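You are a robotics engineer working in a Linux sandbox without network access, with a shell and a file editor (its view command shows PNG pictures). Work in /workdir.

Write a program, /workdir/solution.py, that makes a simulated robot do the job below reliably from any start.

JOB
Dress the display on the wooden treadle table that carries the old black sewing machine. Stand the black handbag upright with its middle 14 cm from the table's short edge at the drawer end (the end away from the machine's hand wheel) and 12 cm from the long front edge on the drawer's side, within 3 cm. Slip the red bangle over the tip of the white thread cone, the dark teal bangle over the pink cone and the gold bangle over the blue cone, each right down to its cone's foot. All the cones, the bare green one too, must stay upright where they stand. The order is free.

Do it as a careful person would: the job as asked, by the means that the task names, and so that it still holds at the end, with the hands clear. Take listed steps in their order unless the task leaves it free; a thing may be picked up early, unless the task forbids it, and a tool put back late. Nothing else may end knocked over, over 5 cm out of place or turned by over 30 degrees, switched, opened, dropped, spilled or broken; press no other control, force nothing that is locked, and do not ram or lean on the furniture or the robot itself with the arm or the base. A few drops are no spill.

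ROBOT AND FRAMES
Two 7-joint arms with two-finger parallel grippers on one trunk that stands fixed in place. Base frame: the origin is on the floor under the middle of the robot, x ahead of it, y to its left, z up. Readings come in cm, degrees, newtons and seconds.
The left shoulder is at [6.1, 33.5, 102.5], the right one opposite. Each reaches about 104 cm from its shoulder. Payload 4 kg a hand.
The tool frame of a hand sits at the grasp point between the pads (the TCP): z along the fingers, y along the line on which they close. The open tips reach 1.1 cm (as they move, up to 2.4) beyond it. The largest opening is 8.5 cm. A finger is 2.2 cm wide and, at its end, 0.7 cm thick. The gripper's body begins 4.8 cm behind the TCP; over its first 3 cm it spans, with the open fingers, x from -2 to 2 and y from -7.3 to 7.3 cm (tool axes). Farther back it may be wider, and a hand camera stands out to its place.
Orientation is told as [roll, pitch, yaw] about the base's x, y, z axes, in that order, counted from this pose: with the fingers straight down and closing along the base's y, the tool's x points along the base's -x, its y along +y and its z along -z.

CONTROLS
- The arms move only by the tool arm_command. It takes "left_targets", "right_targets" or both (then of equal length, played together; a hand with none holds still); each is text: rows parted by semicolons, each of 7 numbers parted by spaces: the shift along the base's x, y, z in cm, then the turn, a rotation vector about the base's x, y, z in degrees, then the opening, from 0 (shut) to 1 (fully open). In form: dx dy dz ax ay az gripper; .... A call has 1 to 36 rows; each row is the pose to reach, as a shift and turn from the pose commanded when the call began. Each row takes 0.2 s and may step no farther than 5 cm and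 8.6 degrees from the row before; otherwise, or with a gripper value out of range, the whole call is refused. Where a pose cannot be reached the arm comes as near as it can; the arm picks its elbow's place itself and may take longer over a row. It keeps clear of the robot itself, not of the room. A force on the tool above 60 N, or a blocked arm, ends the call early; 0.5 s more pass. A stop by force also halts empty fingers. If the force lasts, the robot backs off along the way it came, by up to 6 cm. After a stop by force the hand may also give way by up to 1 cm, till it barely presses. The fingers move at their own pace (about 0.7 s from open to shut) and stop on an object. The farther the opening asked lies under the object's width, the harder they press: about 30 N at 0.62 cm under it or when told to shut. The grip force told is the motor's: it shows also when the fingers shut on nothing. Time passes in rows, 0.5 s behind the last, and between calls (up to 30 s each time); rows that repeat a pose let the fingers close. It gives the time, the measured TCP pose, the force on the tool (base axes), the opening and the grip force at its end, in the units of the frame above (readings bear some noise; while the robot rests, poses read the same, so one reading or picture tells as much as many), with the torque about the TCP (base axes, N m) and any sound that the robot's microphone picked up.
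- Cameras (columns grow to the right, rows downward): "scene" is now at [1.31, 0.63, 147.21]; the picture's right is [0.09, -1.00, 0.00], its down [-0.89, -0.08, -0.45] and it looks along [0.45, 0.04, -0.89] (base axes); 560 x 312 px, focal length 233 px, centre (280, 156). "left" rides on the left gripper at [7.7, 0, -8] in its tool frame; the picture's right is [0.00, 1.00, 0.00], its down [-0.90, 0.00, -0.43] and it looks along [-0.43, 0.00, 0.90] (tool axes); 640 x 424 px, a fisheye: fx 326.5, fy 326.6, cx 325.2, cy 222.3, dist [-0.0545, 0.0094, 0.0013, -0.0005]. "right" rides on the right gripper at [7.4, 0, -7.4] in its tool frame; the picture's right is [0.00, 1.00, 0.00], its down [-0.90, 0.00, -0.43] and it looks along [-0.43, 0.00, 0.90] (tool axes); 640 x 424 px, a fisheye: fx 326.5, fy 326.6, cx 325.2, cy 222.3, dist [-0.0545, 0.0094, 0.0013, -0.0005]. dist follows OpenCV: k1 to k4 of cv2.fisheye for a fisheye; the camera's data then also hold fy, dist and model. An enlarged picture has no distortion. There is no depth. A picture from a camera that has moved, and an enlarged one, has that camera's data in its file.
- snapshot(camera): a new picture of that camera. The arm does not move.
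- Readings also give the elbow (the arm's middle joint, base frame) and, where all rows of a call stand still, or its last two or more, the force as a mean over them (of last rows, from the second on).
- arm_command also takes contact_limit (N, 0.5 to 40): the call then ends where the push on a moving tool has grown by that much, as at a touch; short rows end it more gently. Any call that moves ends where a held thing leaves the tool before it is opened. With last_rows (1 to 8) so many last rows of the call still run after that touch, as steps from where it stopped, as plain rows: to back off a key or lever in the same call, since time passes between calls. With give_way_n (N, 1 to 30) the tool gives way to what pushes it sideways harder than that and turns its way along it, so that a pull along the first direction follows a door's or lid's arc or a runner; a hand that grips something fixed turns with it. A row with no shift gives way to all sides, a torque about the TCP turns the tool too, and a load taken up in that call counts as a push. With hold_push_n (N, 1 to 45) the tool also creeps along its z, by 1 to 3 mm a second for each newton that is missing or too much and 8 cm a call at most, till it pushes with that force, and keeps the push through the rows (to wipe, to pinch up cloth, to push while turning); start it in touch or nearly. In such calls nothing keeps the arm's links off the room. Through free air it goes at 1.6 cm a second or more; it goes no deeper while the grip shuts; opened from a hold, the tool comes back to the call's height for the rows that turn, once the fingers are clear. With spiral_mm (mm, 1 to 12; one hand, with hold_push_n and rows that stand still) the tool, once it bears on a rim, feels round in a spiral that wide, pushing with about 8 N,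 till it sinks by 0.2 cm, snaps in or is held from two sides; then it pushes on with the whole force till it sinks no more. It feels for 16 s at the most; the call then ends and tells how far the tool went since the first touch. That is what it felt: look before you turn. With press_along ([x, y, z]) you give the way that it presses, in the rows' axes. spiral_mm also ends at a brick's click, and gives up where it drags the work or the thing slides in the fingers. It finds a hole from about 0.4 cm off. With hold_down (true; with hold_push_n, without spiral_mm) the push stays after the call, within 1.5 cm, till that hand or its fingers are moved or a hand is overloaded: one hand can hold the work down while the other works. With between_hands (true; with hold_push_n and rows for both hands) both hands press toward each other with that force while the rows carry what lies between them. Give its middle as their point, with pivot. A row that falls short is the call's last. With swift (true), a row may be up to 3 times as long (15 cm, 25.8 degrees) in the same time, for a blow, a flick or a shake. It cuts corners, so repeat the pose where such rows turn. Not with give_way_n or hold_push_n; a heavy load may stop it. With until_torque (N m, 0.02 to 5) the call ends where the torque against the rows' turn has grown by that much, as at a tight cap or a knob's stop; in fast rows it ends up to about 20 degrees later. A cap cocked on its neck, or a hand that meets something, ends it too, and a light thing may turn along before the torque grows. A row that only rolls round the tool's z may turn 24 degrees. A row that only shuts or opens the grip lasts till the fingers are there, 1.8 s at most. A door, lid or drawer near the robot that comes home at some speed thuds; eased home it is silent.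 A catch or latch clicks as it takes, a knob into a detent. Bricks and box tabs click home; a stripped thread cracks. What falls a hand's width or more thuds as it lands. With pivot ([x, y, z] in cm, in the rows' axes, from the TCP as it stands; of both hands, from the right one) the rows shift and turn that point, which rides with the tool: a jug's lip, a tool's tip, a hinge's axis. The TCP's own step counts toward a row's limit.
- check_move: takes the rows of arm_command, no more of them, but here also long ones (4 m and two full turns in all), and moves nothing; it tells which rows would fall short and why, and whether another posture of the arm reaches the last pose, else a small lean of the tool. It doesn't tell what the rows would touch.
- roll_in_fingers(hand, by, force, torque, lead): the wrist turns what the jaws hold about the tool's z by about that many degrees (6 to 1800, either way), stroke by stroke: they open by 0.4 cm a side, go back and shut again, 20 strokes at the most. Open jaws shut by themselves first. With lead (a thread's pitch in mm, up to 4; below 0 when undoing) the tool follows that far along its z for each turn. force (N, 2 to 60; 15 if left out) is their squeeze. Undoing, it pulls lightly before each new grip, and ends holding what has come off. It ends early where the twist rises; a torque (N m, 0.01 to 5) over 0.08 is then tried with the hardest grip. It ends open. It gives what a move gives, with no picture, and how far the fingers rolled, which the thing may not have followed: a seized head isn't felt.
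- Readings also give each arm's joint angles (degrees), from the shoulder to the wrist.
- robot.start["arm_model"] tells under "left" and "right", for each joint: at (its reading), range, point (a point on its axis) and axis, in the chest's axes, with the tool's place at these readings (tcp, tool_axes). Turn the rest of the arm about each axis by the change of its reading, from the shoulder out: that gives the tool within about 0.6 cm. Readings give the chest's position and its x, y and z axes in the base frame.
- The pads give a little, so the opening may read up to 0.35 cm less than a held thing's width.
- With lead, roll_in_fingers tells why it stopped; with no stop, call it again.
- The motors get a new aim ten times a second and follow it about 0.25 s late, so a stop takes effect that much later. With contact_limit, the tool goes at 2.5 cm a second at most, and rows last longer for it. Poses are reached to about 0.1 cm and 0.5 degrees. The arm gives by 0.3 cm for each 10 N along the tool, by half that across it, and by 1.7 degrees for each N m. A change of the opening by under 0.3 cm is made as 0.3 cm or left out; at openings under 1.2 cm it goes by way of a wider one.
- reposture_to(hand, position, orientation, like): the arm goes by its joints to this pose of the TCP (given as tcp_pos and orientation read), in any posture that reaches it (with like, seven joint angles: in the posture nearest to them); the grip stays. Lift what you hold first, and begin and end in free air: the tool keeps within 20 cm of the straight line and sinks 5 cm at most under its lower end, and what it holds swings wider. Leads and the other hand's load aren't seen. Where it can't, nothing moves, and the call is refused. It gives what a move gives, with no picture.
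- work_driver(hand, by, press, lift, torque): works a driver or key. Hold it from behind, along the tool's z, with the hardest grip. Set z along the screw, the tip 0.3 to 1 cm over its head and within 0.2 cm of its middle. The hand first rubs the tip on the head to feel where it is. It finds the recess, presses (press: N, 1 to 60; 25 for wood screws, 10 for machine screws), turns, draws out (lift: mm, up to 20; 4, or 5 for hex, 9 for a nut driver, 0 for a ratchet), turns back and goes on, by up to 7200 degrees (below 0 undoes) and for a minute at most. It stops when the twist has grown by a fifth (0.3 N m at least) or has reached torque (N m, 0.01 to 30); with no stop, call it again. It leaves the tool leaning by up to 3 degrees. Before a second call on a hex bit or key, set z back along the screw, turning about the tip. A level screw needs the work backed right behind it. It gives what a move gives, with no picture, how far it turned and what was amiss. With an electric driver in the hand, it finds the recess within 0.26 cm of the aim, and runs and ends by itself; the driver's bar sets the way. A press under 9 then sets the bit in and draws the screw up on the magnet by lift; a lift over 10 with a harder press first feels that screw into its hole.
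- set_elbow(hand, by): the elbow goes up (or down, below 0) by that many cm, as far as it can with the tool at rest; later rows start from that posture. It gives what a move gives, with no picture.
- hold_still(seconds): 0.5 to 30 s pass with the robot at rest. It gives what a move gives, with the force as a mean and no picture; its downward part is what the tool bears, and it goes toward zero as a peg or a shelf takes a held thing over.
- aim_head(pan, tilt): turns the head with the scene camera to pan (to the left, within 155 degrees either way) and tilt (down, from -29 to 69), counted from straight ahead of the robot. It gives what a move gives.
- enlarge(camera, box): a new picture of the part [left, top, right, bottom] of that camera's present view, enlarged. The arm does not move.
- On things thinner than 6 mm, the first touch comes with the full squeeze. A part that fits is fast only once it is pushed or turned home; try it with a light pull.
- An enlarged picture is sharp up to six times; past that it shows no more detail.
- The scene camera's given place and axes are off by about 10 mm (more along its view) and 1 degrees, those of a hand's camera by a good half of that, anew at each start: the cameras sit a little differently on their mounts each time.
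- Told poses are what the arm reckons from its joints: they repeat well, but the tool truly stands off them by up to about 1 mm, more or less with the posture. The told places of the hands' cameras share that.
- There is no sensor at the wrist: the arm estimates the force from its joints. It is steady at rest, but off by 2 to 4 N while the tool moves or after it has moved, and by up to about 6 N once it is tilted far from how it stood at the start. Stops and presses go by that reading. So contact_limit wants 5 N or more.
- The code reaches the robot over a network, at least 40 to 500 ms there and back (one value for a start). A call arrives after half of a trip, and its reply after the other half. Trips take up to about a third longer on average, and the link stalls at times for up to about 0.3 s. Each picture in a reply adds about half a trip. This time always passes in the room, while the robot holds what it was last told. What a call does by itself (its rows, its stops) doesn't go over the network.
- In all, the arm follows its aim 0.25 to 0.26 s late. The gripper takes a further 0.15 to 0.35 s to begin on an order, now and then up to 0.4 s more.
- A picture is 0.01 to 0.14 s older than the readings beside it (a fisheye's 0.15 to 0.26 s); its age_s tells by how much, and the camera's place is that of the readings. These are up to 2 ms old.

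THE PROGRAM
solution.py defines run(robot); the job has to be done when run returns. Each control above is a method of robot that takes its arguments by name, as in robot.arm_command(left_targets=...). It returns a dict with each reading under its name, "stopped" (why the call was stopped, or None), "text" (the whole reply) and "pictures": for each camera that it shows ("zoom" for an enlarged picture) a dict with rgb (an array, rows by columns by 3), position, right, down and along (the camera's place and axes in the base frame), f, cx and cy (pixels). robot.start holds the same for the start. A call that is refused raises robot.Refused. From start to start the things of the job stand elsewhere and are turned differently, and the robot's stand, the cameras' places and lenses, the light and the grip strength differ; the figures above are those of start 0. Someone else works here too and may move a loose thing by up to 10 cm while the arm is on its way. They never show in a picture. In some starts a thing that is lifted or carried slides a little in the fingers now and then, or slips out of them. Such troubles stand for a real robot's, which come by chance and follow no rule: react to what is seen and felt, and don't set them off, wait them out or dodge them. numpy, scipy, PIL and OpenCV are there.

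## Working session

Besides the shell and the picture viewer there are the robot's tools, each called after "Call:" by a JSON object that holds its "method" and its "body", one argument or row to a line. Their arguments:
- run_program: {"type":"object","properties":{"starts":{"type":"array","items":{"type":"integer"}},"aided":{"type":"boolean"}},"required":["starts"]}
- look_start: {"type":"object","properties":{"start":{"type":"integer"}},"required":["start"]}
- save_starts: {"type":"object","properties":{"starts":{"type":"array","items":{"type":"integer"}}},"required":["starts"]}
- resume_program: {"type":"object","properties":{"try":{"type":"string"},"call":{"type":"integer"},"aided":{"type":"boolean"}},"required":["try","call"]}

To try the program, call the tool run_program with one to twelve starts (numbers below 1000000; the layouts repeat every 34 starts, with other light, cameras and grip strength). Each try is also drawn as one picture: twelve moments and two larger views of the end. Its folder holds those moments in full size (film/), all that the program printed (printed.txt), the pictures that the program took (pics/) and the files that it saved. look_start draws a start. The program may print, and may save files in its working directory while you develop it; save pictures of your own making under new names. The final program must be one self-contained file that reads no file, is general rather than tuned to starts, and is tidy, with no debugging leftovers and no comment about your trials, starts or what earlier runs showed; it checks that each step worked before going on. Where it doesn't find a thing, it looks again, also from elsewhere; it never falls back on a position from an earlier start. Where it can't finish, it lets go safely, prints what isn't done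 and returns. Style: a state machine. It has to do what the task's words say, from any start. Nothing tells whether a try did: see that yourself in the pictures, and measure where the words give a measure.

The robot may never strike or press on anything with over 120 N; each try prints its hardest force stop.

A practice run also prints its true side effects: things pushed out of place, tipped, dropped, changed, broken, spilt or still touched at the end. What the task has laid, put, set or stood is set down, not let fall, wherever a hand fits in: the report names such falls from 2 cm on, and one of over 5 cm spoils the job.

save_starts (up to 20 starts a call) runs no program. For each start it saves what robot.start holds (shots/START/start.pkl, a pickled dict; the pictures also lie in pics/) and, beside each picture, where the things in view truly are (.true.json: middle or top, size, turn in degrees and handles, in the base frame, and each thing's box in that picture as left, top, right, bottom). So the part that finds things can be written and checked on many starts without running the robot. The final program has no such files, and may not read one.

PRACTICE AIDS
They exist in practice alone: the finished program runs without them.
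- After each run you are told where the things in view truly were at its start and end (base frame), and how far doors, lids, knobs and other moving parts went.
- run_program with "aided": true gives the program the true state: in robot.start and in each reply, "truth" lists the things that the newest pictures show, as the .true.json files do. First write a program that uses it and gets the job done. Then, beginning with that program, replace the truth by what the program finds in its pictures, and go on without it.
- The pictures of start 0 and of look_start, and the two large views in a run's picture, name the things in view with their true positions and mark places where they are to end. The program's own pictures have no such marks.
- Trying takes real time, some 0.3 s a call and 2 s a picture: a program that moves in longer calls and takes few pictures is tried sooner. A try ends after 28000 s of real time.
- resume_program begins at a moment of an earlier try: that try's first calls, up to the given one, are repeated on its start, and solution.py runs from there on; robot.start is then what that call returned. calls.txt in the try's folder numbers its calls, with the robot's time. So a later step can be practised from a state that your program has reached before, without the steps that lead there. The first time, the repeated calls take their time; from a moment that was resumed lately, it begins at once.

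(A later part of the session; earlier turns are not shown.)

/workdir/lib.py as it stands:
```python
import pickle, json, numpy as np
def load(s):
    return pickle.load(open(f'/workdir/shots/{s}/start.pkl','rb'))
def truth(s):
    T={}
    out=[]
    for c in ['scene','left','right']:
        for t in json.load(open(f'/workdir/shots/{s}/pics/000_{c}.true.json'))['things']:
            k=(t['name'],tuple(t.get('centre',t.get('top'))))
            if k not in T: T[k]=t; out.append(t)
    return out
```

View /workdir/my/scene1.png

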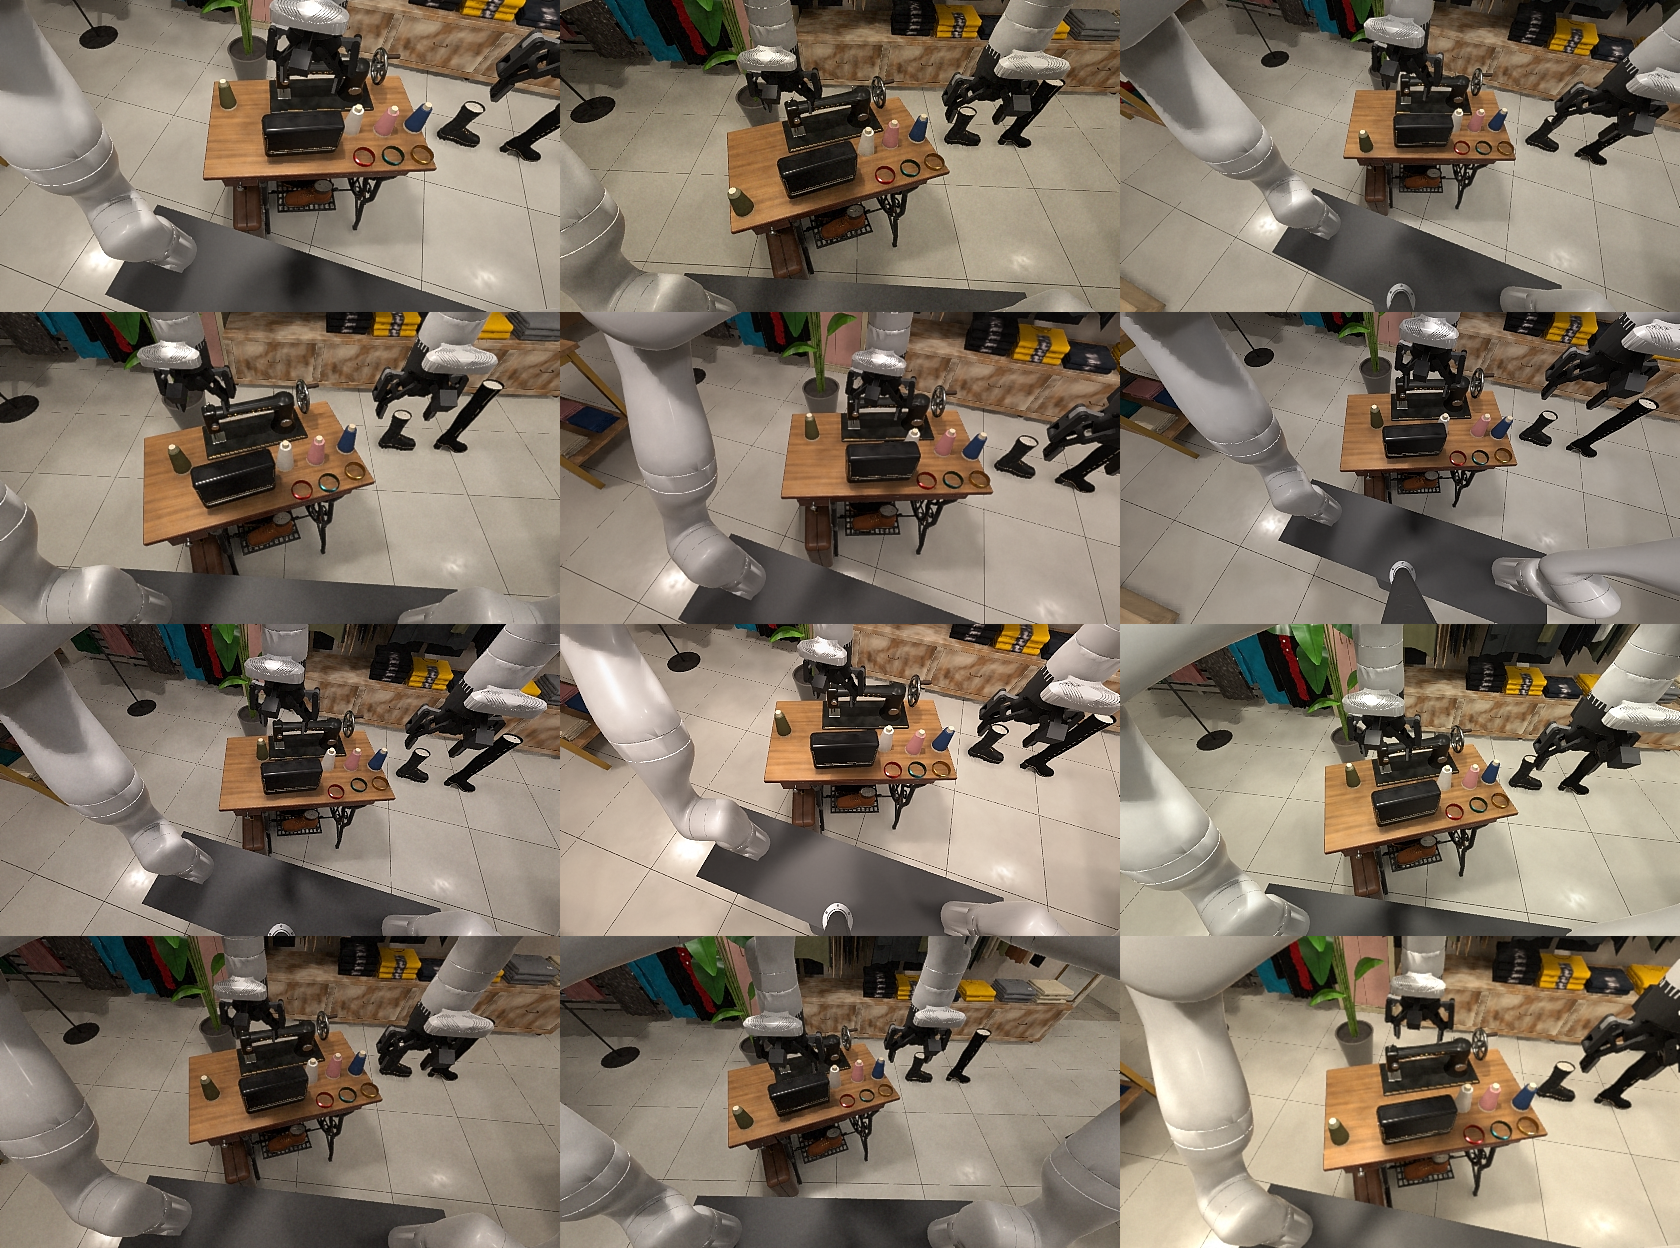

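View /workdir/my/scene2.png

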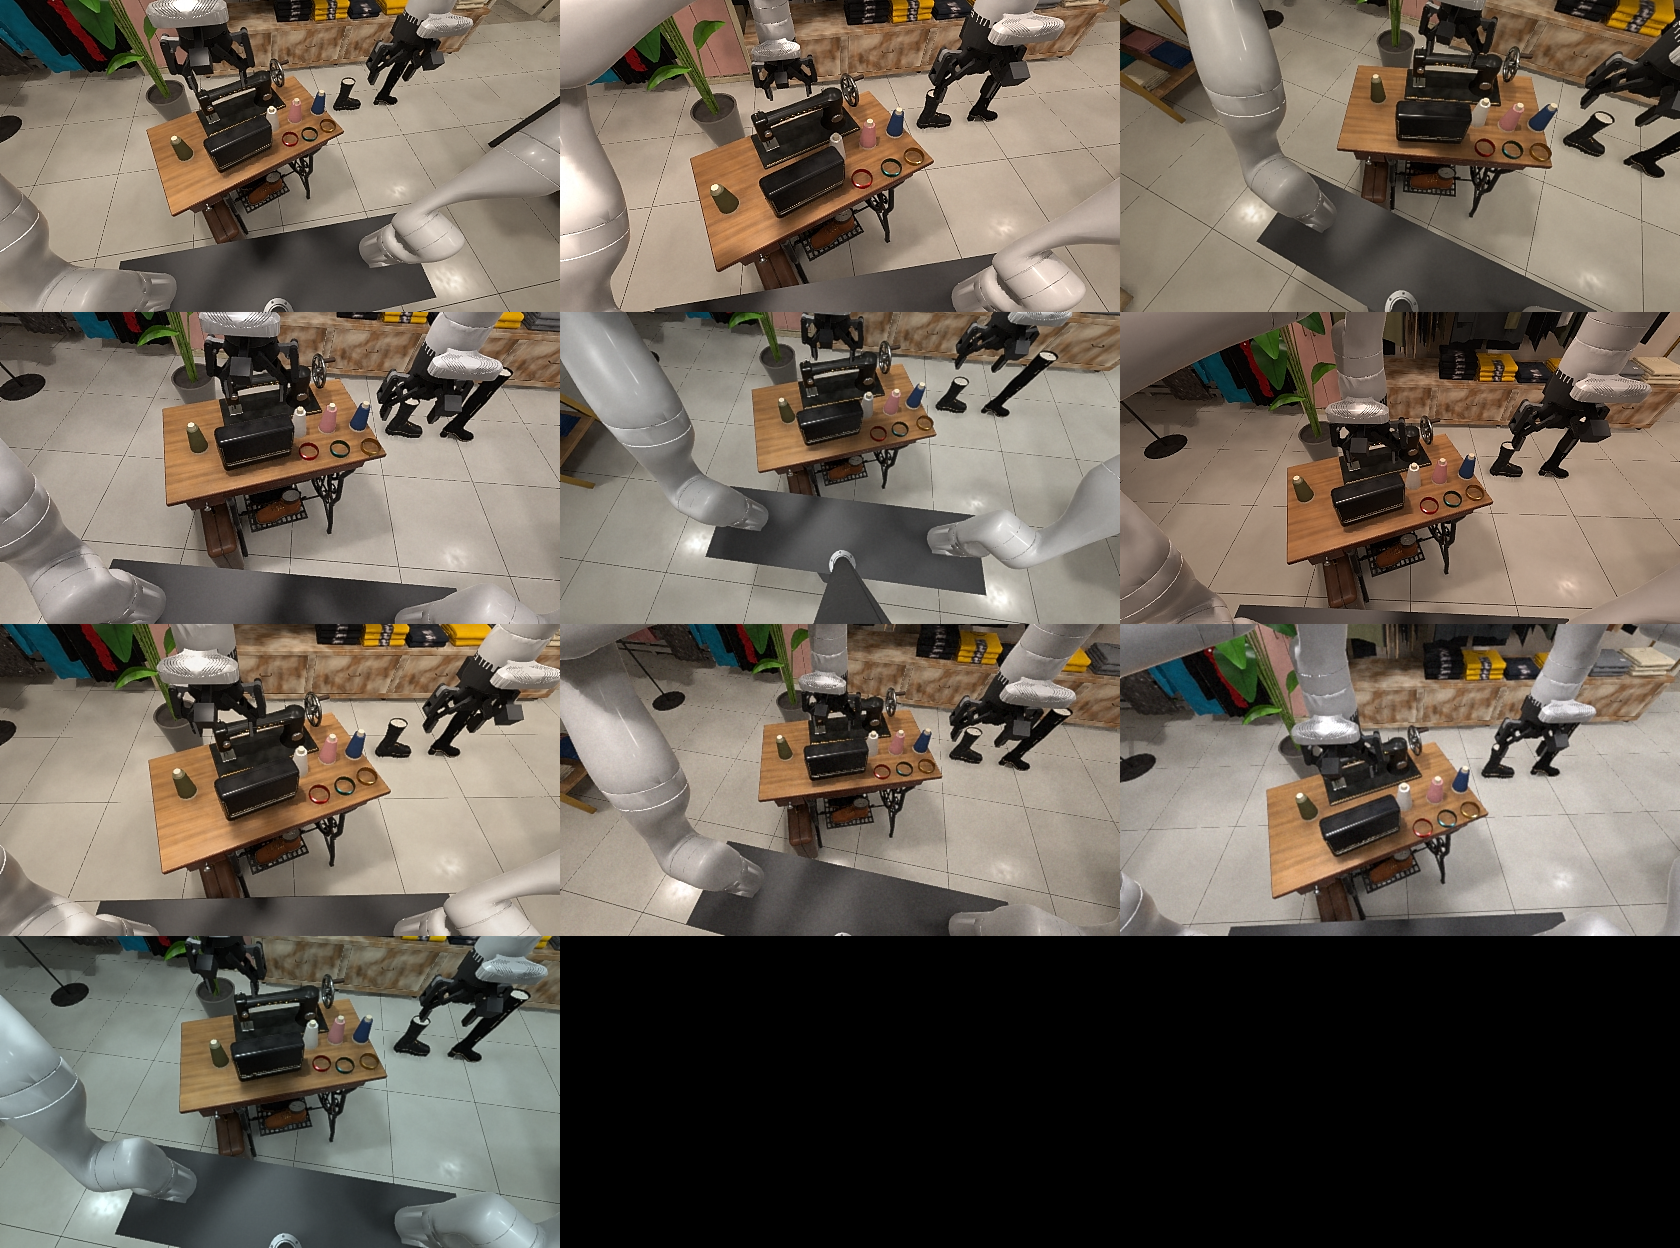

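```bash
cd /workdir; cat > helpers_dev.py <<'E'
import numpy as np
from scipy.spatial.transform import Rotation as Rot
R0=np.diag([-1.,1.,-1.])
def rot_of(o): return Rot.from_euler('xyz',o,degrees=True).as_matrix()@R0
def ori_of(R): return Rot.from_matrix(R@R0.T).as_euler('xyz',degrees=True)
def pose(yaw,tilt,flip=False):
    # fingers lean toward heading yaw by tilt
    R=Rot.from_euler('z',yaw,degrees=True).as_matrix()@Rot.from_euler('y',-tilt,degrees=True).as_matrix()
    if flip: R=R@Rot.from_euler('z',180,degrees=True).as_matrix()
    return R@R0
class H:
    def __init__(s,robot):
        s.r=robot; s.last=robot.start; s.g={'left':1.,'right':1.}
    def rows(s,h,p,R,g,step=4.5,ang=8):
        p0=np.array(s.last[h+'_tcp_pos']); Rc=rot_of(s.last[h+'_orientation'])
        d=np.array(p,float)-p0; rv=np.degrees(Rot.from_matrix(R@Rc.T).as_rotvec())
        n=int(max(1,np.ceil(np.linalg.norm(d)/step),np.ceil(np.linalg.norm(rv)/ang)))
        return ';'.join(' '.join(f'{v:.3f}' for v in [*(d*k/n),*(rv*k/n),g]) for k in list(range(1,n+1))+[n])
    def go(s,h,p,R,g=None,step=4.5,**kw):
        if g is not None: s.g[h]=g
        s.last=s.r.arm_command(**{h+'_targets':s.rows(h,p,R,s.g[h],step)},**kw)
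        print(h,'->',np.round(p,1),s.last[h+'_tcp_pos'],s.last[h+'_orientation'],s.last[h+'_joint angles'],s.last['stopped'],s.last[h+'_wrist_force'],s.last[h+'_gripper_width'],list(s.last.get('pictures',{})))
        return s.last
E
cat helpers_dev.py > solution.py; cat >> solution.py <<'E'
def run(robot):
    h=H(robot)
    r=h.go('left',[40,30,115],pose(0,0))
    print(r['text']); print(r.keys())
    r=robot.aim_head(pan=0,tilt=55); print(r['text'])
    r=robot.enlarge(camera='scene',box=[320,90,420,170]); print(r['text'], {k:v for k,v in r['pictures']['zoom'].items() if k!='rgb'}, r['pictures']['zoom']['rgb'].shape)
    r=h.go('right',[50,-24,98],pose(20,0))
    r=robot.enlarge(camera='right',box=[200,60,440,300]); print(r['text'], {k:v for k,v in r['pictures']['zoom'].items() if k!='rgb'}, r['pictures']['zoom']['rgb'].shape)
    r=robot.check_move(right_targets=h.rows('right',[46,-25,88],pose(20,40),1)); print(r['text'], r.keys())
    r=h.go('right',[46,-25,84],pose(20,35))
    r=robot.enlarge(camera='right',box=[150,100,500,400])
    r=robot.snapshot(camera='scene')
    r=h.go('right',[46,-25,110],pose(0,0))
    # left looks at the right gripper from the side
    r=h.go('left',[46,2,112],pose(-90,65))
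    r=robot.enlarge(camera='left',box=[200,120,450,400])
    r=h.go('right',[46,-25,110],pose(-90,0),0.82)
    r=robot.enlarge(camera='left',box=[200,120,450,400])
    r=robot.snapshot(camera='left')
E
```

```text
(no output)
```

Call:
{"method": "run_program", "body": {
  "starts": [0],
  "aided": true
}}

```text
start 0: the program ran to its end; ended at 23 s after 15 calls; force stops 0; side effects: none; picture: runs/004_start0/film.png
truly, at the start (base frame, cm): quilted handbag middle [41.8, 4.3, 83.7], turned -68.0 degrees; treadle table top top [55.5, 3.5, 76.0], turned -70.0 degrees; bangle middle [43.3, -14.0, 76.9], turned 106.0 degrees; thread cone middle [55.5, -9.9, 81.7], turned -90.0 degrees; bangle middle [48.2, -24.8, 76.9], turned -90.0 degrees; thread cone middle [58.3, -20.6, 81.7], turned -90.0 degrees; bangle middle [51.4, -33.7, 76.9], turned -90.0 degrees; thread cone middle [63.0, -30.6, 81.7], turned -90.0 degrees; thread cone middle [53.8, 32.7, 81.7], turned -114.0 degrees; old sewing machine hand wheel middle [73.9, -13.4, 89.2], turned to -0.0 degrees (shut 0.0, open 360.0); treadle table drawer middle [39.1, 25.8, 68.4], slid to 0.0 (shut 0.0, open 22.5)
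truly, at the end (base frame, cm): quilted handbag middle [41.8, 4.3, 83.7], turned -68.0 degrees; treadle table top top [55.5, 3.5, 76.0], turned -70.0 degrees; bangle middle [43.3, -14.0, 76.9], turned 106.0 degrees; thread cone middle [55.5, -9.9, 81.7], turned -90.0 degrees; bangle middle [48.2, -24.8, 76.9], turned -90.0 degrees; thread cone middle [58.3, -20.6, 81.7], turned -90.0 degrees; bangle middle [51.4, -33.7, 76.9], turned -90.0 degrees; thread cone middle [63.0, -30.6, 81.7], turned -90.0 degrees; thread cone middle [53.8, 32.7, 81.7], turned -114.0 degrees; old sewing machine hand wheel middle [73.9, -13.4, 89.2], turned to -0.0 degrees (shut 0.0, open 360.0)
truly, parts that move: old sewing machine hand wheel turns from 0 (shut) to 360 (open) degrees: -0 at the start, -0 to -0 on the way, -0 at the end; treadle table drawer slides from 0 (shut) to 225 (open) mm: 0 at the start, 0 to 0 on the way, 0 at the end
'left_ft_torque', 'left_gripper_width', 'left_grasp_force', 'left_joint angles', 'left_elbow', 'right_tcp_pos', 'right_orientation', 'right_wrist_force', 'right_ft_torque', 'right_gripper_width', 'right_grasp_force', 'right_joint angles', 'right_elbow', "left joints allow a turn about the tool's z of", 'chest position', 'chest axes', 'head pan, tilt', 'truth', 'pictures'])
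time: 3.5
left_tcp_pos: [39.96, 29.96, 115.01]
left_orientation: [0.0, 0.0, 0.0]
left_wrist_force: [0.0, -0.7, -0.2]
left_ft_torque: [0.31, 0.0, -0.12]
left_gripper_width: 8.53
left_grasp_force: 0.0
left_joint angles: [-10.7, 4.3, -17.2, 83.1, 1.3, 92.8, 173.7]
left_elbow: [8.79, 34.09, 144.49]
right_tcp_pos: [44.88, -30.72, 111.02]
right_orientation: [0.0, -0.1, -0.1]
right_wrist_force: [0.3, 0.8, 0.4]
right_ft_torque: [-0.2, 0.0, 0.04]
right_gripper_width: 8.53
right_grasp_force: 0.1
right_joint angles: [-47.0, 32.6, -88.2, 81.6, 32.8, 96.0, 142.9]
right_elbow: [20.32, -49.99, 138.32]
chest position: [0.01, -0.0, 102.47]
chest axes: [[1.0, 0.0, 0.0], [0.0, 1.0, 0.0], [0.0, 0.0, 1.0]]
head pan, tilt: [0.1, 55.1]
3.90 times; it has an f, cx and cy of its own {'position': array([2.4600e+00, 1.0000e-02, 1.4829e+02]), 'right': array([ 0.0019, -1.    ,  0.    ]), 'down': array([-0.8205, -0.0015, -0.5717]), 'along': array([ 0.5717,  0.0011, -0.8205]), 'f': 909.7, 'cx': -71.0, 'cy': 257.4, 'age_s': 0.017} (312, 560, 3)
right -> [ 50 -24  98] [49.98, -23.95, 97.96] [0.1, -0.1, 20.2] [-30.5, 45.9, -79.9, 89.5, 45.4, 83.0, 148.0] None [-0.5, -0.5, 0.4] 8.53 []
2.26 times; it has an f, cx and cy of its own {'position': array([ 42.98, -26.46, 105.36]), 'right': array([-0.3441,  0.9389,  0.0019]), 'down': array([0.8464, 0.3093, 0.4335]), 'along': array([ 0.4064,  0.1507, -0.9012]), 'f': 736.5, 'cx': 335.4, 'cy': 442.1, 'age_s': 0.191} (640, 640, 3)
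every row is in reach dict_keys(['stopped', 'text', 'every row is in reach', 'truth', 'pictures'])
right -> [ 46 -25  84] [46.01, -25.01, 84.01] [0.2, -34.7, 19.6] [-43.9, 60.6, -81.5, 143.0, 117.4, 58.1, 85.4] None [-0.1, -0.7, 0.8] 8.53 []
right -> [ 46 -25 110] [45.97, -25.0, 110.03] [-0.2, -0.3, 0.1] [-35.7, 33.7, -84.7, 80.3, 34.1, 95.0, 135.6] None [-1.2, 0.2, 0.0] 8.53 []
left -> [ 46   2 112] [45.95, 2.59, 112.0] [-2.7, -63.9, -85.7] [-6.9, 99.6, -161.4, 104.3, 87.3, 97.7, 175.2] None [-1.9, -2.7, -0.1] 8.53 []
right -> [ 46 -25 110] [46.04, -25.0, 109.98] [0.2, 0.3, -90.0] [-28.3, 21.4, -58.2, 80.5, 17.9, 87.6, 61.3] None [0.1, 0.1, 0.8] 7.05 []
```

```bash
cd /workdir/runs/004_start0; ls . pics; cat calls.txt | cut -c1-200; head -30 printed.txt
```

```text
.:
calls.txt
film
film.png
pics
printed.txt
solution.py

pics:
000_left.json
000_left.png
000_right.json
000_right.png
000_scene.json
000_scene.png
003_zoom.json
003_zoom.png
006_zoom.json
006_zoom.png
009_zoom.json
009_zoom.png
010_scene.json
010_scene.png
014_zoom.json
014_zoom.png
016_zoom.json
016_zoom.png
017_left.json
017_left.png
1 2.0 s arm_command
2 3.5 s aim_head
3 3.8 s enlarge
4 6.0 s arm_command
5 6.3 s enlarge
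6 6.8 s check_move
7 9.3 s arm_command
8 9.6 s enlarge
9 10.0 s snapshot
10 13.2 s arm_command
11 18.3 s arm_command
12 18.8 s enlarge
13 22.4 s arm_command
14 22.7 s enlarge
15 23.1 s snapshot
left -> [ 40  30 115] [39.94, 29.98, 115.02] [0.0, 0.0, 0.0] [-10.8, 4.3, -17.2, 83.1, 1.2, 92.8, 173.7] None [0.0, -0.8, 0.0] 8.53 []
time: 2.0
left_tcp_pos: [39.94, 29.98, 115.02]
left_orientation: [0.0, 0.0, 0.0]
left_wrist_force: [0.0, -0.8, 0.0]
left_ft_torque: [0.33, 0.01, -0.12]
left_gripper_width: 8.53
left_grasp_force: 0.2
left_joint angles: [-10.8, 4.3, -17.2, 83.1, 1.2, 92.8, 173.7]
left_elbow: [8.79, 34.09, 144.49]
right_tcp_pos: [44.88, -30.72, 111.02]
right_orientation: [0.0, -0.1, -0.1]
right_wrist_force: [0.2, 0.8, 0.4]
right_ft_torque: [-0.19, -0.01, 0.03]
right_gripper_width: 8.53
right_grasp_force: 0.1
right_joint angles: [-47.0, 32.6, -88.2, 81.6, 32.8, 96.0, 142.9]
right_elbow: [20.32, -49.99, 138.32]
left joints allow a turn about the tool's z of: [0.0, -350.0]
chest position: [0.01, -0.0, 102.47]
chest axes: [[1.0, 0.0, 0.0], [0.0, 1.0, 0.0], [0.0, 0.0, 1.0]]
head pan, tilt: [5.2, 63.4]
dict_keys(['stopped', 'text', 'time', 'left_tcp_pos', 'left_orientation', 'left_wrist_force', 'left_ft_torque', 'left_gripper_width', 'left_grasp_force', 'left_joint angles', 'left_elbow', 'right_tcp_pos', 'right_orientation', 'right_wrist_force', 'right_ft_torque', 'right_gripper_width', 'right_grasp_force', 'right_joint angles', 'right_elbow', "left joints allow a turn about the tool's z of", 'chest position', 'chest axes', 'head pan, tilt', 'truth', 'pictures'])
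time: 3.5
left_tcp_pos: [39.96, 29.96, 115.01]
left_orientation: [0.0, 0.0, 0.0]
left_wrist_force: [0.0, -0.7, -0.2]
left_ft_torque: [0.31, 0.0, -0.12]
left_gripper_width: 8.53
left_grasp_force: 0.0
```

View /workdir/runs/004_start0/pics/003_zoom.png

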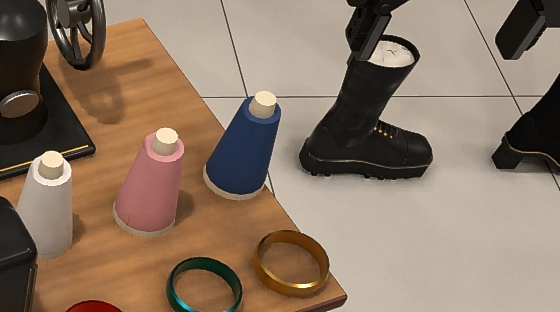

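View /workdir/runs/004_start0/pics/006_zoom.png

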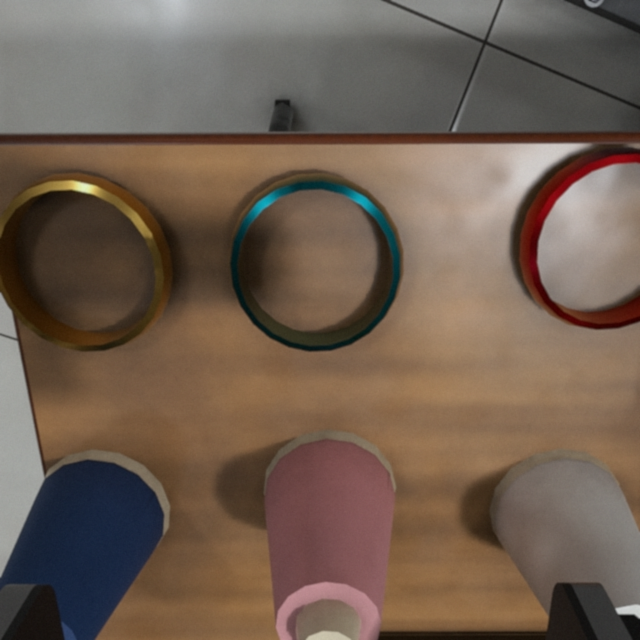

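View /workdir/runs/004_start0/pics/009_zoom.png

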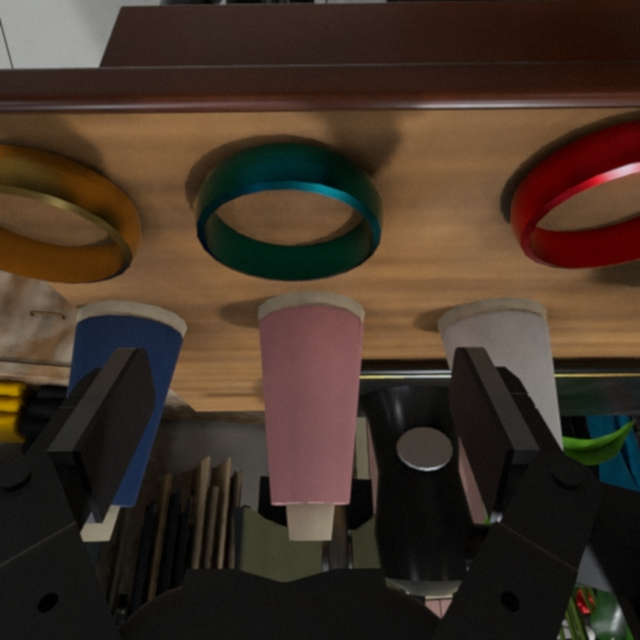

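View /workdir/runs/004_start0/pics/017_left.png

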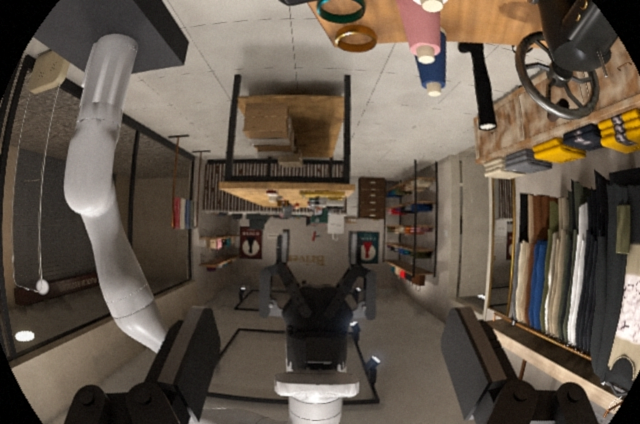

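View /workdir/runs/004_start0/pics/014_zoom.png

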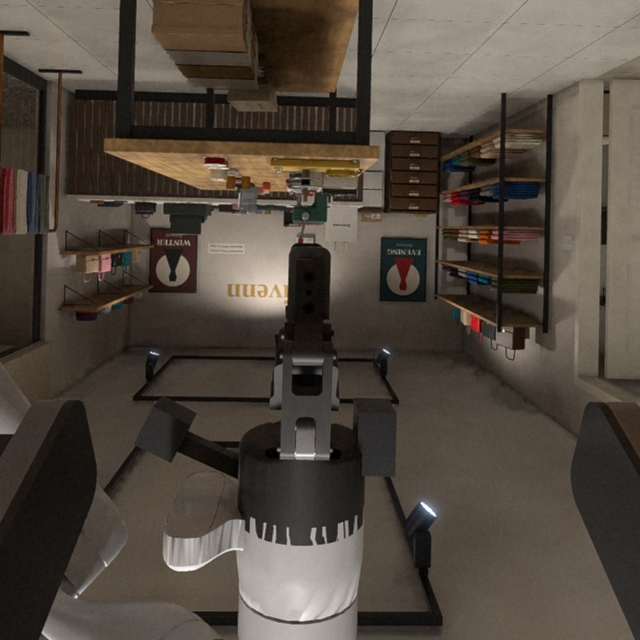

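View /workdir/runs/004_start0/film.png

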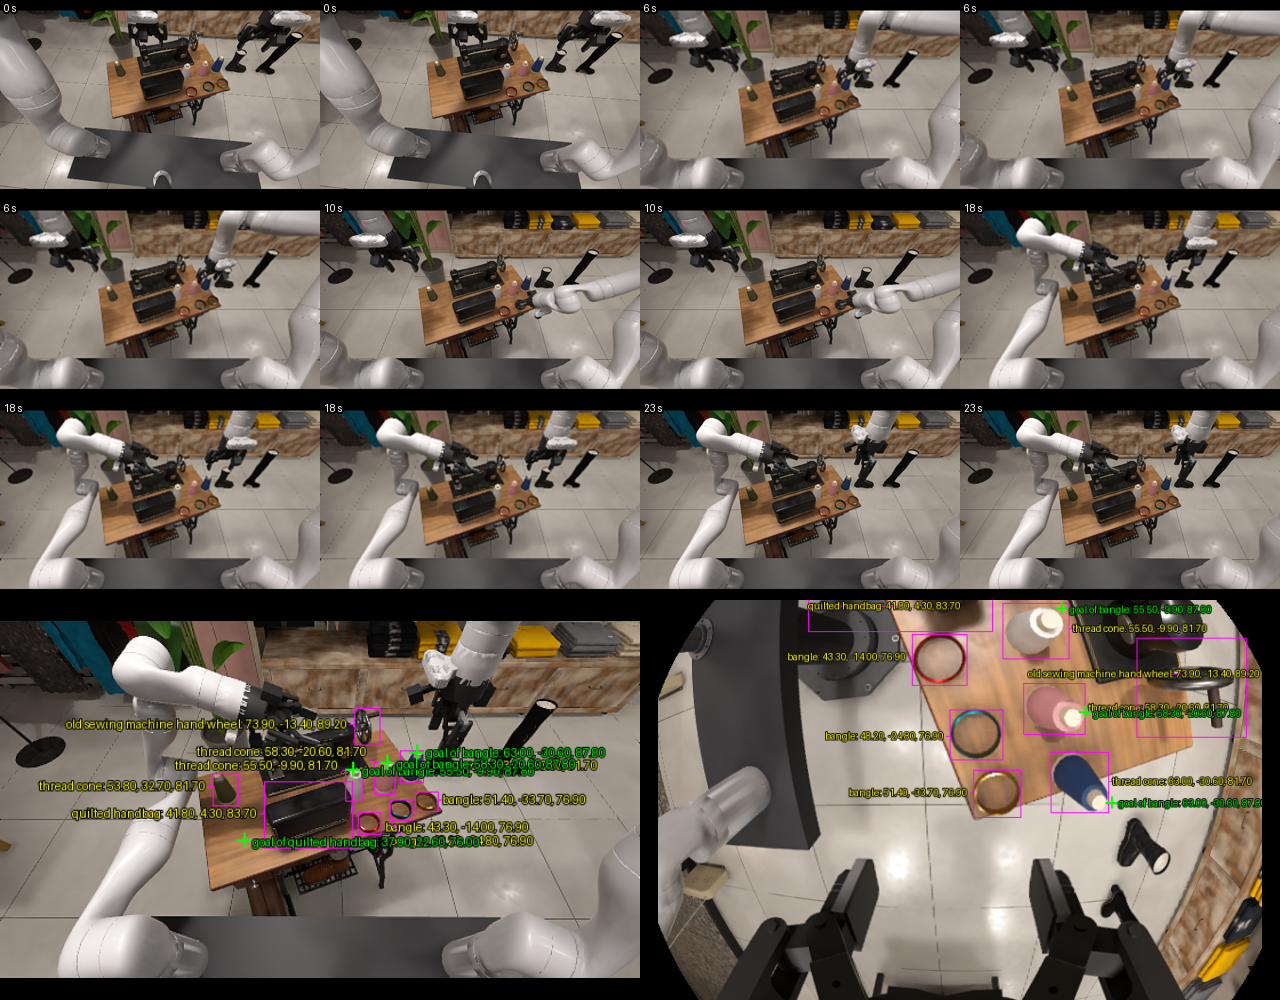

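```bash
cd /workdir; cat >> lib.py <<'E'
from PIL import Image
import cv2
def pic(path):
    p=json.load(open(path+'.json'))
    for k in ['position','right','down','along','dist']:
        if k in p: p[k]=np.array(p[k])
    p['rgb']=np.array(Image.open(path+'.png').convert('RGB'))
    return p
def rays(p,uv):
    uv=np.atleast_2d(np.array(uv,float))
    x=(uv[:,0]-p['cx'])/p['f']; y=(uv[:,1]-p['cy'])/p.get('fy',p['f'])
    if p.get('model')=='fisheye':
        td=np.hypot(x,y); t=td.copy(); k=p['dist']
        for _ in range(10): t=td/(1+k[0]*t**2+k[1]*t**4+k[2]*t**6+k[3]*t**8)
        s=np.sin(t)/np.maximum(td,1e-9); d=np.c_[x*s,y*s,np.cos(t)]
    else: d=np.c_[x,y,np.ones(len(x))]
    d=d@np.array([p['right'],p['down'],p['along']])
    return d/np.linalg.norm(d,axis=1,keepdims=True)
def onplane(p,uv,n,c):
    d=rays(p,uv); n=np.array(n,float); t=(np.array(c)-p['position'])@n/(d@n)
    return p['position']+d*t[:,None]
E
python3 -c "
from lib import *
np.set_printoptions(precision=2,suppress=True)
p=pic('runs/004_start0/pics/014_zoom'); print(p['position'],p['along'])
tcp=np.array([45.97,-25,110.03])
def t(name,uv,y):
    q=onplane(p,uv,[0,1,0],[0,-25+y,0])-tcp; print(name,np.c_[-q[:,0],-q[:,2]].round(1).tolist())
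t('cam box',[(160,397),(196,413),(172,462),(136,443)],1.5)
t('other box',[(355,400),(394,400),(395,476),(361,476)],2)
t('body',[(239,450),(239,530),(363,530),(240,600),(360,600)],0)
t('kinova cam',[(163,560),(175,490),(200,472),(185,572),(240,550)],3)
t('finger tip',[(290,247),(330,247)],5)
t('knuckle',[(280,345),(334,345),(280,458),(334,458)],6)
t('inner knuckle',[(273,370),(340,370)],3)
p=pic('runs/004_start0/pics/009_zoom'); print(p['position'],p['along'])
c=np.array([58.3,-20.6,76]); n=c-p['position']; n[2]=0; n/=np.linalg.norm(n); e=np.cross(n,[0,0,1])
q=onplane(p,[(258,312),(364,312),(260,322),(362,322),(271,502),(350,502),(286,506),(334,506),(289,540),(331,540)],n,c)-c
print(np.c_[q@e,q[:,2]])
p=pic('runs/004_start0/pics/017_left')
tcp=np.array([46.04,-25,109.98])
q=onplane(p,[(275,266),(360,266),(260,280),(376,280),(260,316),(376,316),(285,330),(350,330),(273,385),(360,385)],[0,1,0],[0,-25,0])-tcp; print(q)
"
python3 -c "
from PIL import Image
im=Image.open('/workdir/runs/004_start0/pics/016_zoom.png'); im.crop((130,300,450,640)).resize((960,1020),Image.LANCZOS).point(lambda v:min(255,int(255*(v/255)**0.55))).save('/workdir/my/a.png')"
```

```text
[ 45.57  13.29 108.63] [ 0.03 -1.   -0.01]
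cam box [[8.1, -8.5], [6.1, -9.4], [7.4, -12.2], [9.5, -11.2]]
other box [[-3.0, -8.4], [-5.3, -8.4], [-5.4, -12.8], [-3.5, -12.8]]
body [[3.7, -12.0], [3.6, -16.8], [-3.8, -16.8], [3.5, -21.0], [-3.7, -21.0]]
kinova cam [[7.5, -17.0], [6.9, -13.2], [5.6, -12.2], [6.3, -17.7], [3.3, -16.5]]
finger tip [[0.8, 0.3], [-1.3, 0.4]]
knuckle [[1.2, -4.6], [-1.5, -4.6], [1.1, -10.3], [-1.6, -10.3]]
inner knuckle [[1.7, -6.6], [-2.1, -6.5]]
[ 36.3  -28.38  85.88] [ 0.82  0.29 -0.5 ]
[[ 3.34 -0.18]
 [-2.55 -0.17]
 [ 3.19  0.42]
 [-2.41  0.42]
 [ 2.14  9.15]
 [-1.44  9.15]
 [ 1.45  9.31]
 [-0.72  9.31]
 [ 1.28 10.62]
 [-0.56 10.62]]
[[-5.01  0.    3.5 ]
 [ 5.08  0.    3.33]
 [-6.83  0.    5.26]
 [ 7.09  0.    5.04]
 [-6.9   0.    9.78]
 [ 7.29  0.    9.59]
 [-3.83  0.   11.47]
 [ 4.13  0.   11.36]
 [-5.55  0.   19.49]
 [ 5.78  0.   19.36]]
```

View /workdir/my/a.png

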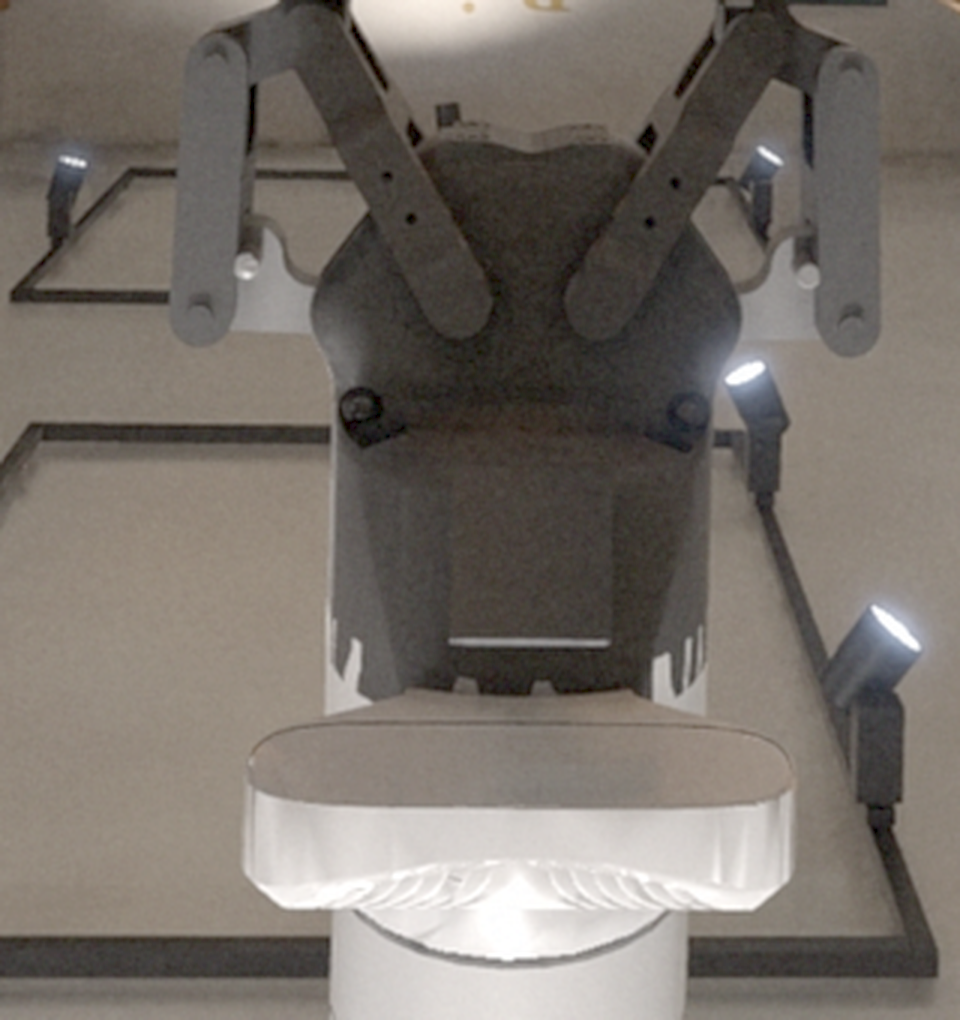

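```bash
cd /workdir; python3 -c "
from lib import *
np.set_printoptions(precision=2,suppress=True)
def ortho(p,f,xs,zs,S=40):
    X,Z=np.meshgrid(np.arange(*xs,1/S),np.arange(*zs,1/S))
    P=f(X,Z)-p['position']
    u=p['cx']+p['f']*(P@p['right'])/(P@p['along']); v=p['cy']+p['f']*(P@p['down'])/(P@p['along'])
    im=cv2.remap(p['rgb'],u.astype('f4'),v.astype('f4'),cv2.INTER_CUBIC)
    im=(255*np.clip(im/255*1.6,0,1)**0.55).astype('u1')
    for x in range(xs[0],xs[1],2):
        cv2.line(im,((x-xs[0])*S,0),((x-xs[0])*S,im.shape[0]),(0,255,0) if x else (255,0,0),1); cv2.putText(im,str(x),((x-xs[0])*S+2,12),0,.45,(255,255,0))
    for z in range(zs[0],zs[1],2):
        cv2.line(im,(0,(z-zs[0])*S),(im.shape[1],(z-zs[0])*S),(0,255,0) if z else (255,0,0),1); cv2.putText(im,str(z),(2,(z-zs[0])*S+14),0,.45,(255,255,0))
    return im
p=pic('runs/004_start0/pics/014_zoom'); t=np.array([45.97+.25,-25,110.03+.75])
a=ortho(p,lambda X,Z:np.stack([t[0]-X,t[1]+1.5+0*X,t[2]-Z],-1),(-6,12),(-18,4))
p=pic('runs/004_start0/pics/016_zoom'); t=np.array([46.04+.25,-25,109.98+.75])
b=ortho(p,lambda X,Z:np.stack([t[0]-X,t[1]+1.1+0*X,t[2]-Z],-1),(-8,8),(-18,4))
Image.fromarray(np.hstack([a,b])).save('my/a.png')
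"
```

```text
(no output)
```

View /workdir/my/a.png

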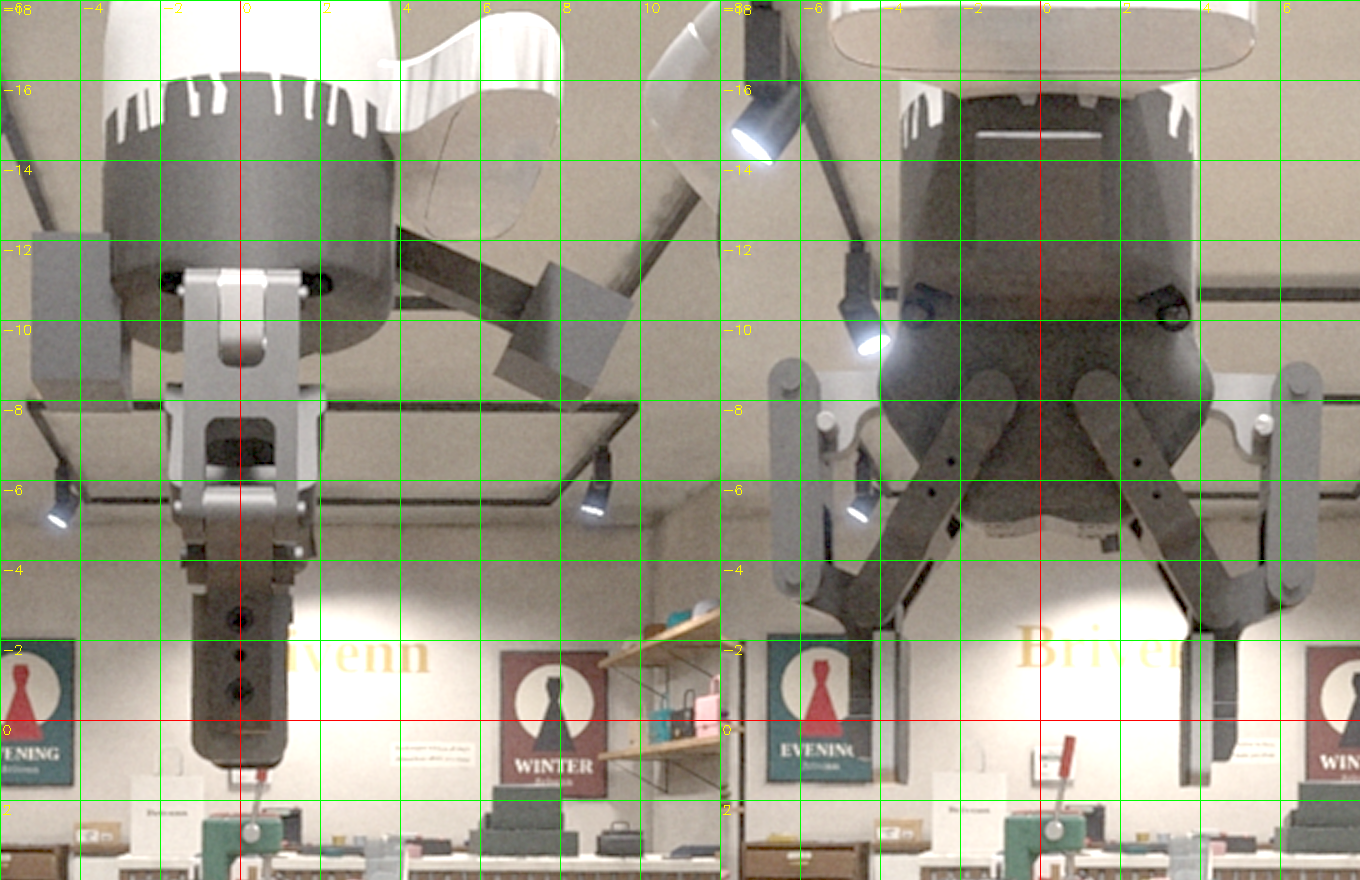

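```bash
cd /workdir; cat > helpers_dev.py <<'E'
import numpy as np, json
from scipy.spatial.transform import Rotation as Rot
R0=np.diag([-1.,1.,-1.])
def rot_of(o): return Rot.from_euler('xyz',o,degrees=True).as_matrix()@R0
def rz(a): return Rot.from_euler('z',a,degrees=True).as_matrix()
def pose(yaw,tilt):
    # yaw: turn about z from the default; tilt>0: fingers lean toward the camera's side
    return rz(yaw)@Rot.from_euler('y',tilt,degrees=True).as_matrix()@R0
class H:
    def __init__(s,robot):
        s.r=robot; s.last=robot.start; s.g={'left':1.,'right':1.}; s.a={'left':(0.,0.),'right':(0.,0.)}; s.log=[]; s.T=robot.start.get('truth')
    def go(s,h,p=None,yaw=None,tilt=None,g=None,step=4.,ang=7.5,hold=1,**kw):
        p0=np.array(s.last[h+'_tcp_pos']); Rc=rot_of(s.last[h+'_orientation'])
        y0,t0=s.a[h]
        p=p0 if p is None else np.array(p,float); yaw=y0 if yaw is None else yaw; tilt=t0 if tilt is None else tilt
        if g is not None: s.g[h]=g
        n=int(max(1,np.ceil(np.linalg.norm(p-p0)/step),np.ceil(np.hypot(yaw-y0,tilt-t0)/ang)))
        rows=[]
        for k in list(range(1,n+1))+[n]*hold:
            f=k/n; R=pose(y0+(yaw-y0)*f,t0+(tilt-t0)*f)
            rows.append(' '.join(f'{v:.3f}' for v in [*((p-p0)*f),*np.degrees(Rot.from_matrix(R@Rc.T).as_rotvec()),s.g[h]]))
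        s.last=s.r.arm_command(**{h+'_targets':';'.join(rows)},**kw); s.a[h]=(yaw,tilt)
        L=s.last
        print(h,np.round(p,1),round(yaw),round(tilt),'->',L[h+'_tcp_pos'],L[h+'_joint angles'],L['stopped'],L[h+'_wrist_force'],L[h+'_gripper_width'],L[h+'_grasp_force'],[k for k in L if k not in s.r.start and 'allow' not in k])
        return L
    def snap(s,c,tag=''):
        r=s.r.snapshot(camera=c); s.last=r; s.T=r.get('truth')
        s.log.append(dict(tag=tag,cam=c,truth=s.T,**{k:v for k,v in r.items() if k.startswith(c) and 'allow' not in k}))
        json.dump(s.log,open('log.json','w'))
        return r
E
cat helpers_dev.py > solution.py; cat >> solution.py <<'E'
def things(h,name):
    T=h.T['things'] if isinstance(h.T,dict) else h.T
    return [t for t in T if t['name']==name]
def run(robot):
    h=H(robot)
    print(type(h.T), str(h.T)[:300])
    bag=things(h,'quilted handbag')[0]; tb=things(h,'treadle table top')[0]
    ex=rz(tb['yaw'])[:,0]; ey=rz(tb['yaw'])[:,1]
    goal=np.array(tb['top'])-24*ex-10*ey
    rings=sorted([np.array(t['centre']) for t in things(h,'bangle')],key=lambda p:p@ex)
    cones=sorted([np.array(t['centre']) for t in things(h,'thread cone')],key=lambda p:p@ex)[1:]
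    b=np.array(bag['centre'])
    yaw=bag['yaw']
    h.go('left',[b[0],b[1],108],yaw); h.snap('left','bag high')
    h.go('left',[b[0],b[1],97],yaw); h.snap('left','bag low')
    h.go('left',[b[0],b[1],89.7],step=1.5,contact_limit=10)
    h.go('left',g=0,hold=5); h.snap('left','bag held')
    h.go('left',[b[0],b[1],91.2],step=.5,hold=3)
    h.go('left',[goal[0],goal[1],91.2],step=1.5,hold=3); h.snap('left','bag carried')
    h.go('left',[goal[0],goal[1],89],step=.3,contact_limit=6)
    h.go('left',g=1,hold=5)
    h.go('left',[goal[0],goal[1],108],step=3); h.snap('left','bag done')
    h.go('left',[40,38,115],0)
    c=(rings[1]+cones[1])/2
    h.go('right',[c[0],c[1],104],-80); h.snap('right','survey')
    h.go('right',[c[0]-3,c[1],100],-160,20); h.snap('right','survey')
    TILT=48
    for r,c,py in zip(rings,cones,[-15,-25,45]):
        yaw=py-180
        R=pose(yaw,TILT); corner=R@np.array([-1.1,0,1.6])
        grasp=np.array([r[0],r[1],76.25])-corner
        h.go('right',grasp+[0,0,16],yaw,TILT,g=.95); h.snap('right','ring high')
        h.go('right',grasp+[0,0,5]); h.snap('right','ring low')
        h.go('right',grasp,step=1,contact_limit=8)
        h.go('right',g=0,hold=5); h.snap('right','ring held')
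        h.go('right',grasp+[0,0,13.5],step=1.5); h.snap('right','ring lifted')
        print([ (t['centre'],t['tilt']) for t in things(h,'bangle')], r+[0,0,13.5])
        yaw=20-180
        R=pose(yaw,TILT); corner=R@np.array([-1.1,0,1.6])
        seat=np.array([c[0],c[1],76.25])-corner
        h.go('right',seat+[0,0,13.5],yaw,step=1.5,ang=4); h.snap('right','over cone')
        print([ (t['centre'],t['tilt']) for t in things(h,'bangle')], c)
        h.go('right',seat+[0,0,6],step=1,contact_limit=6); h.snap('right','half down')
        h.go('right',seat+[0,0,1.0],step=.5,contact_limit=6); h.snap('right','down')
        robot.enlarge(camera='scene',box=[280,70,420,160])
        h.go('right',g=.93,hold=5)
        h.go('right',seat+[0,0,16],step=1.5); h.snap('right','done')
        print([ (t['centre'],t['tilt']) for t in things(h,'bangle')+things(h,'thread cone')])
E
```

```text
(no output)
```

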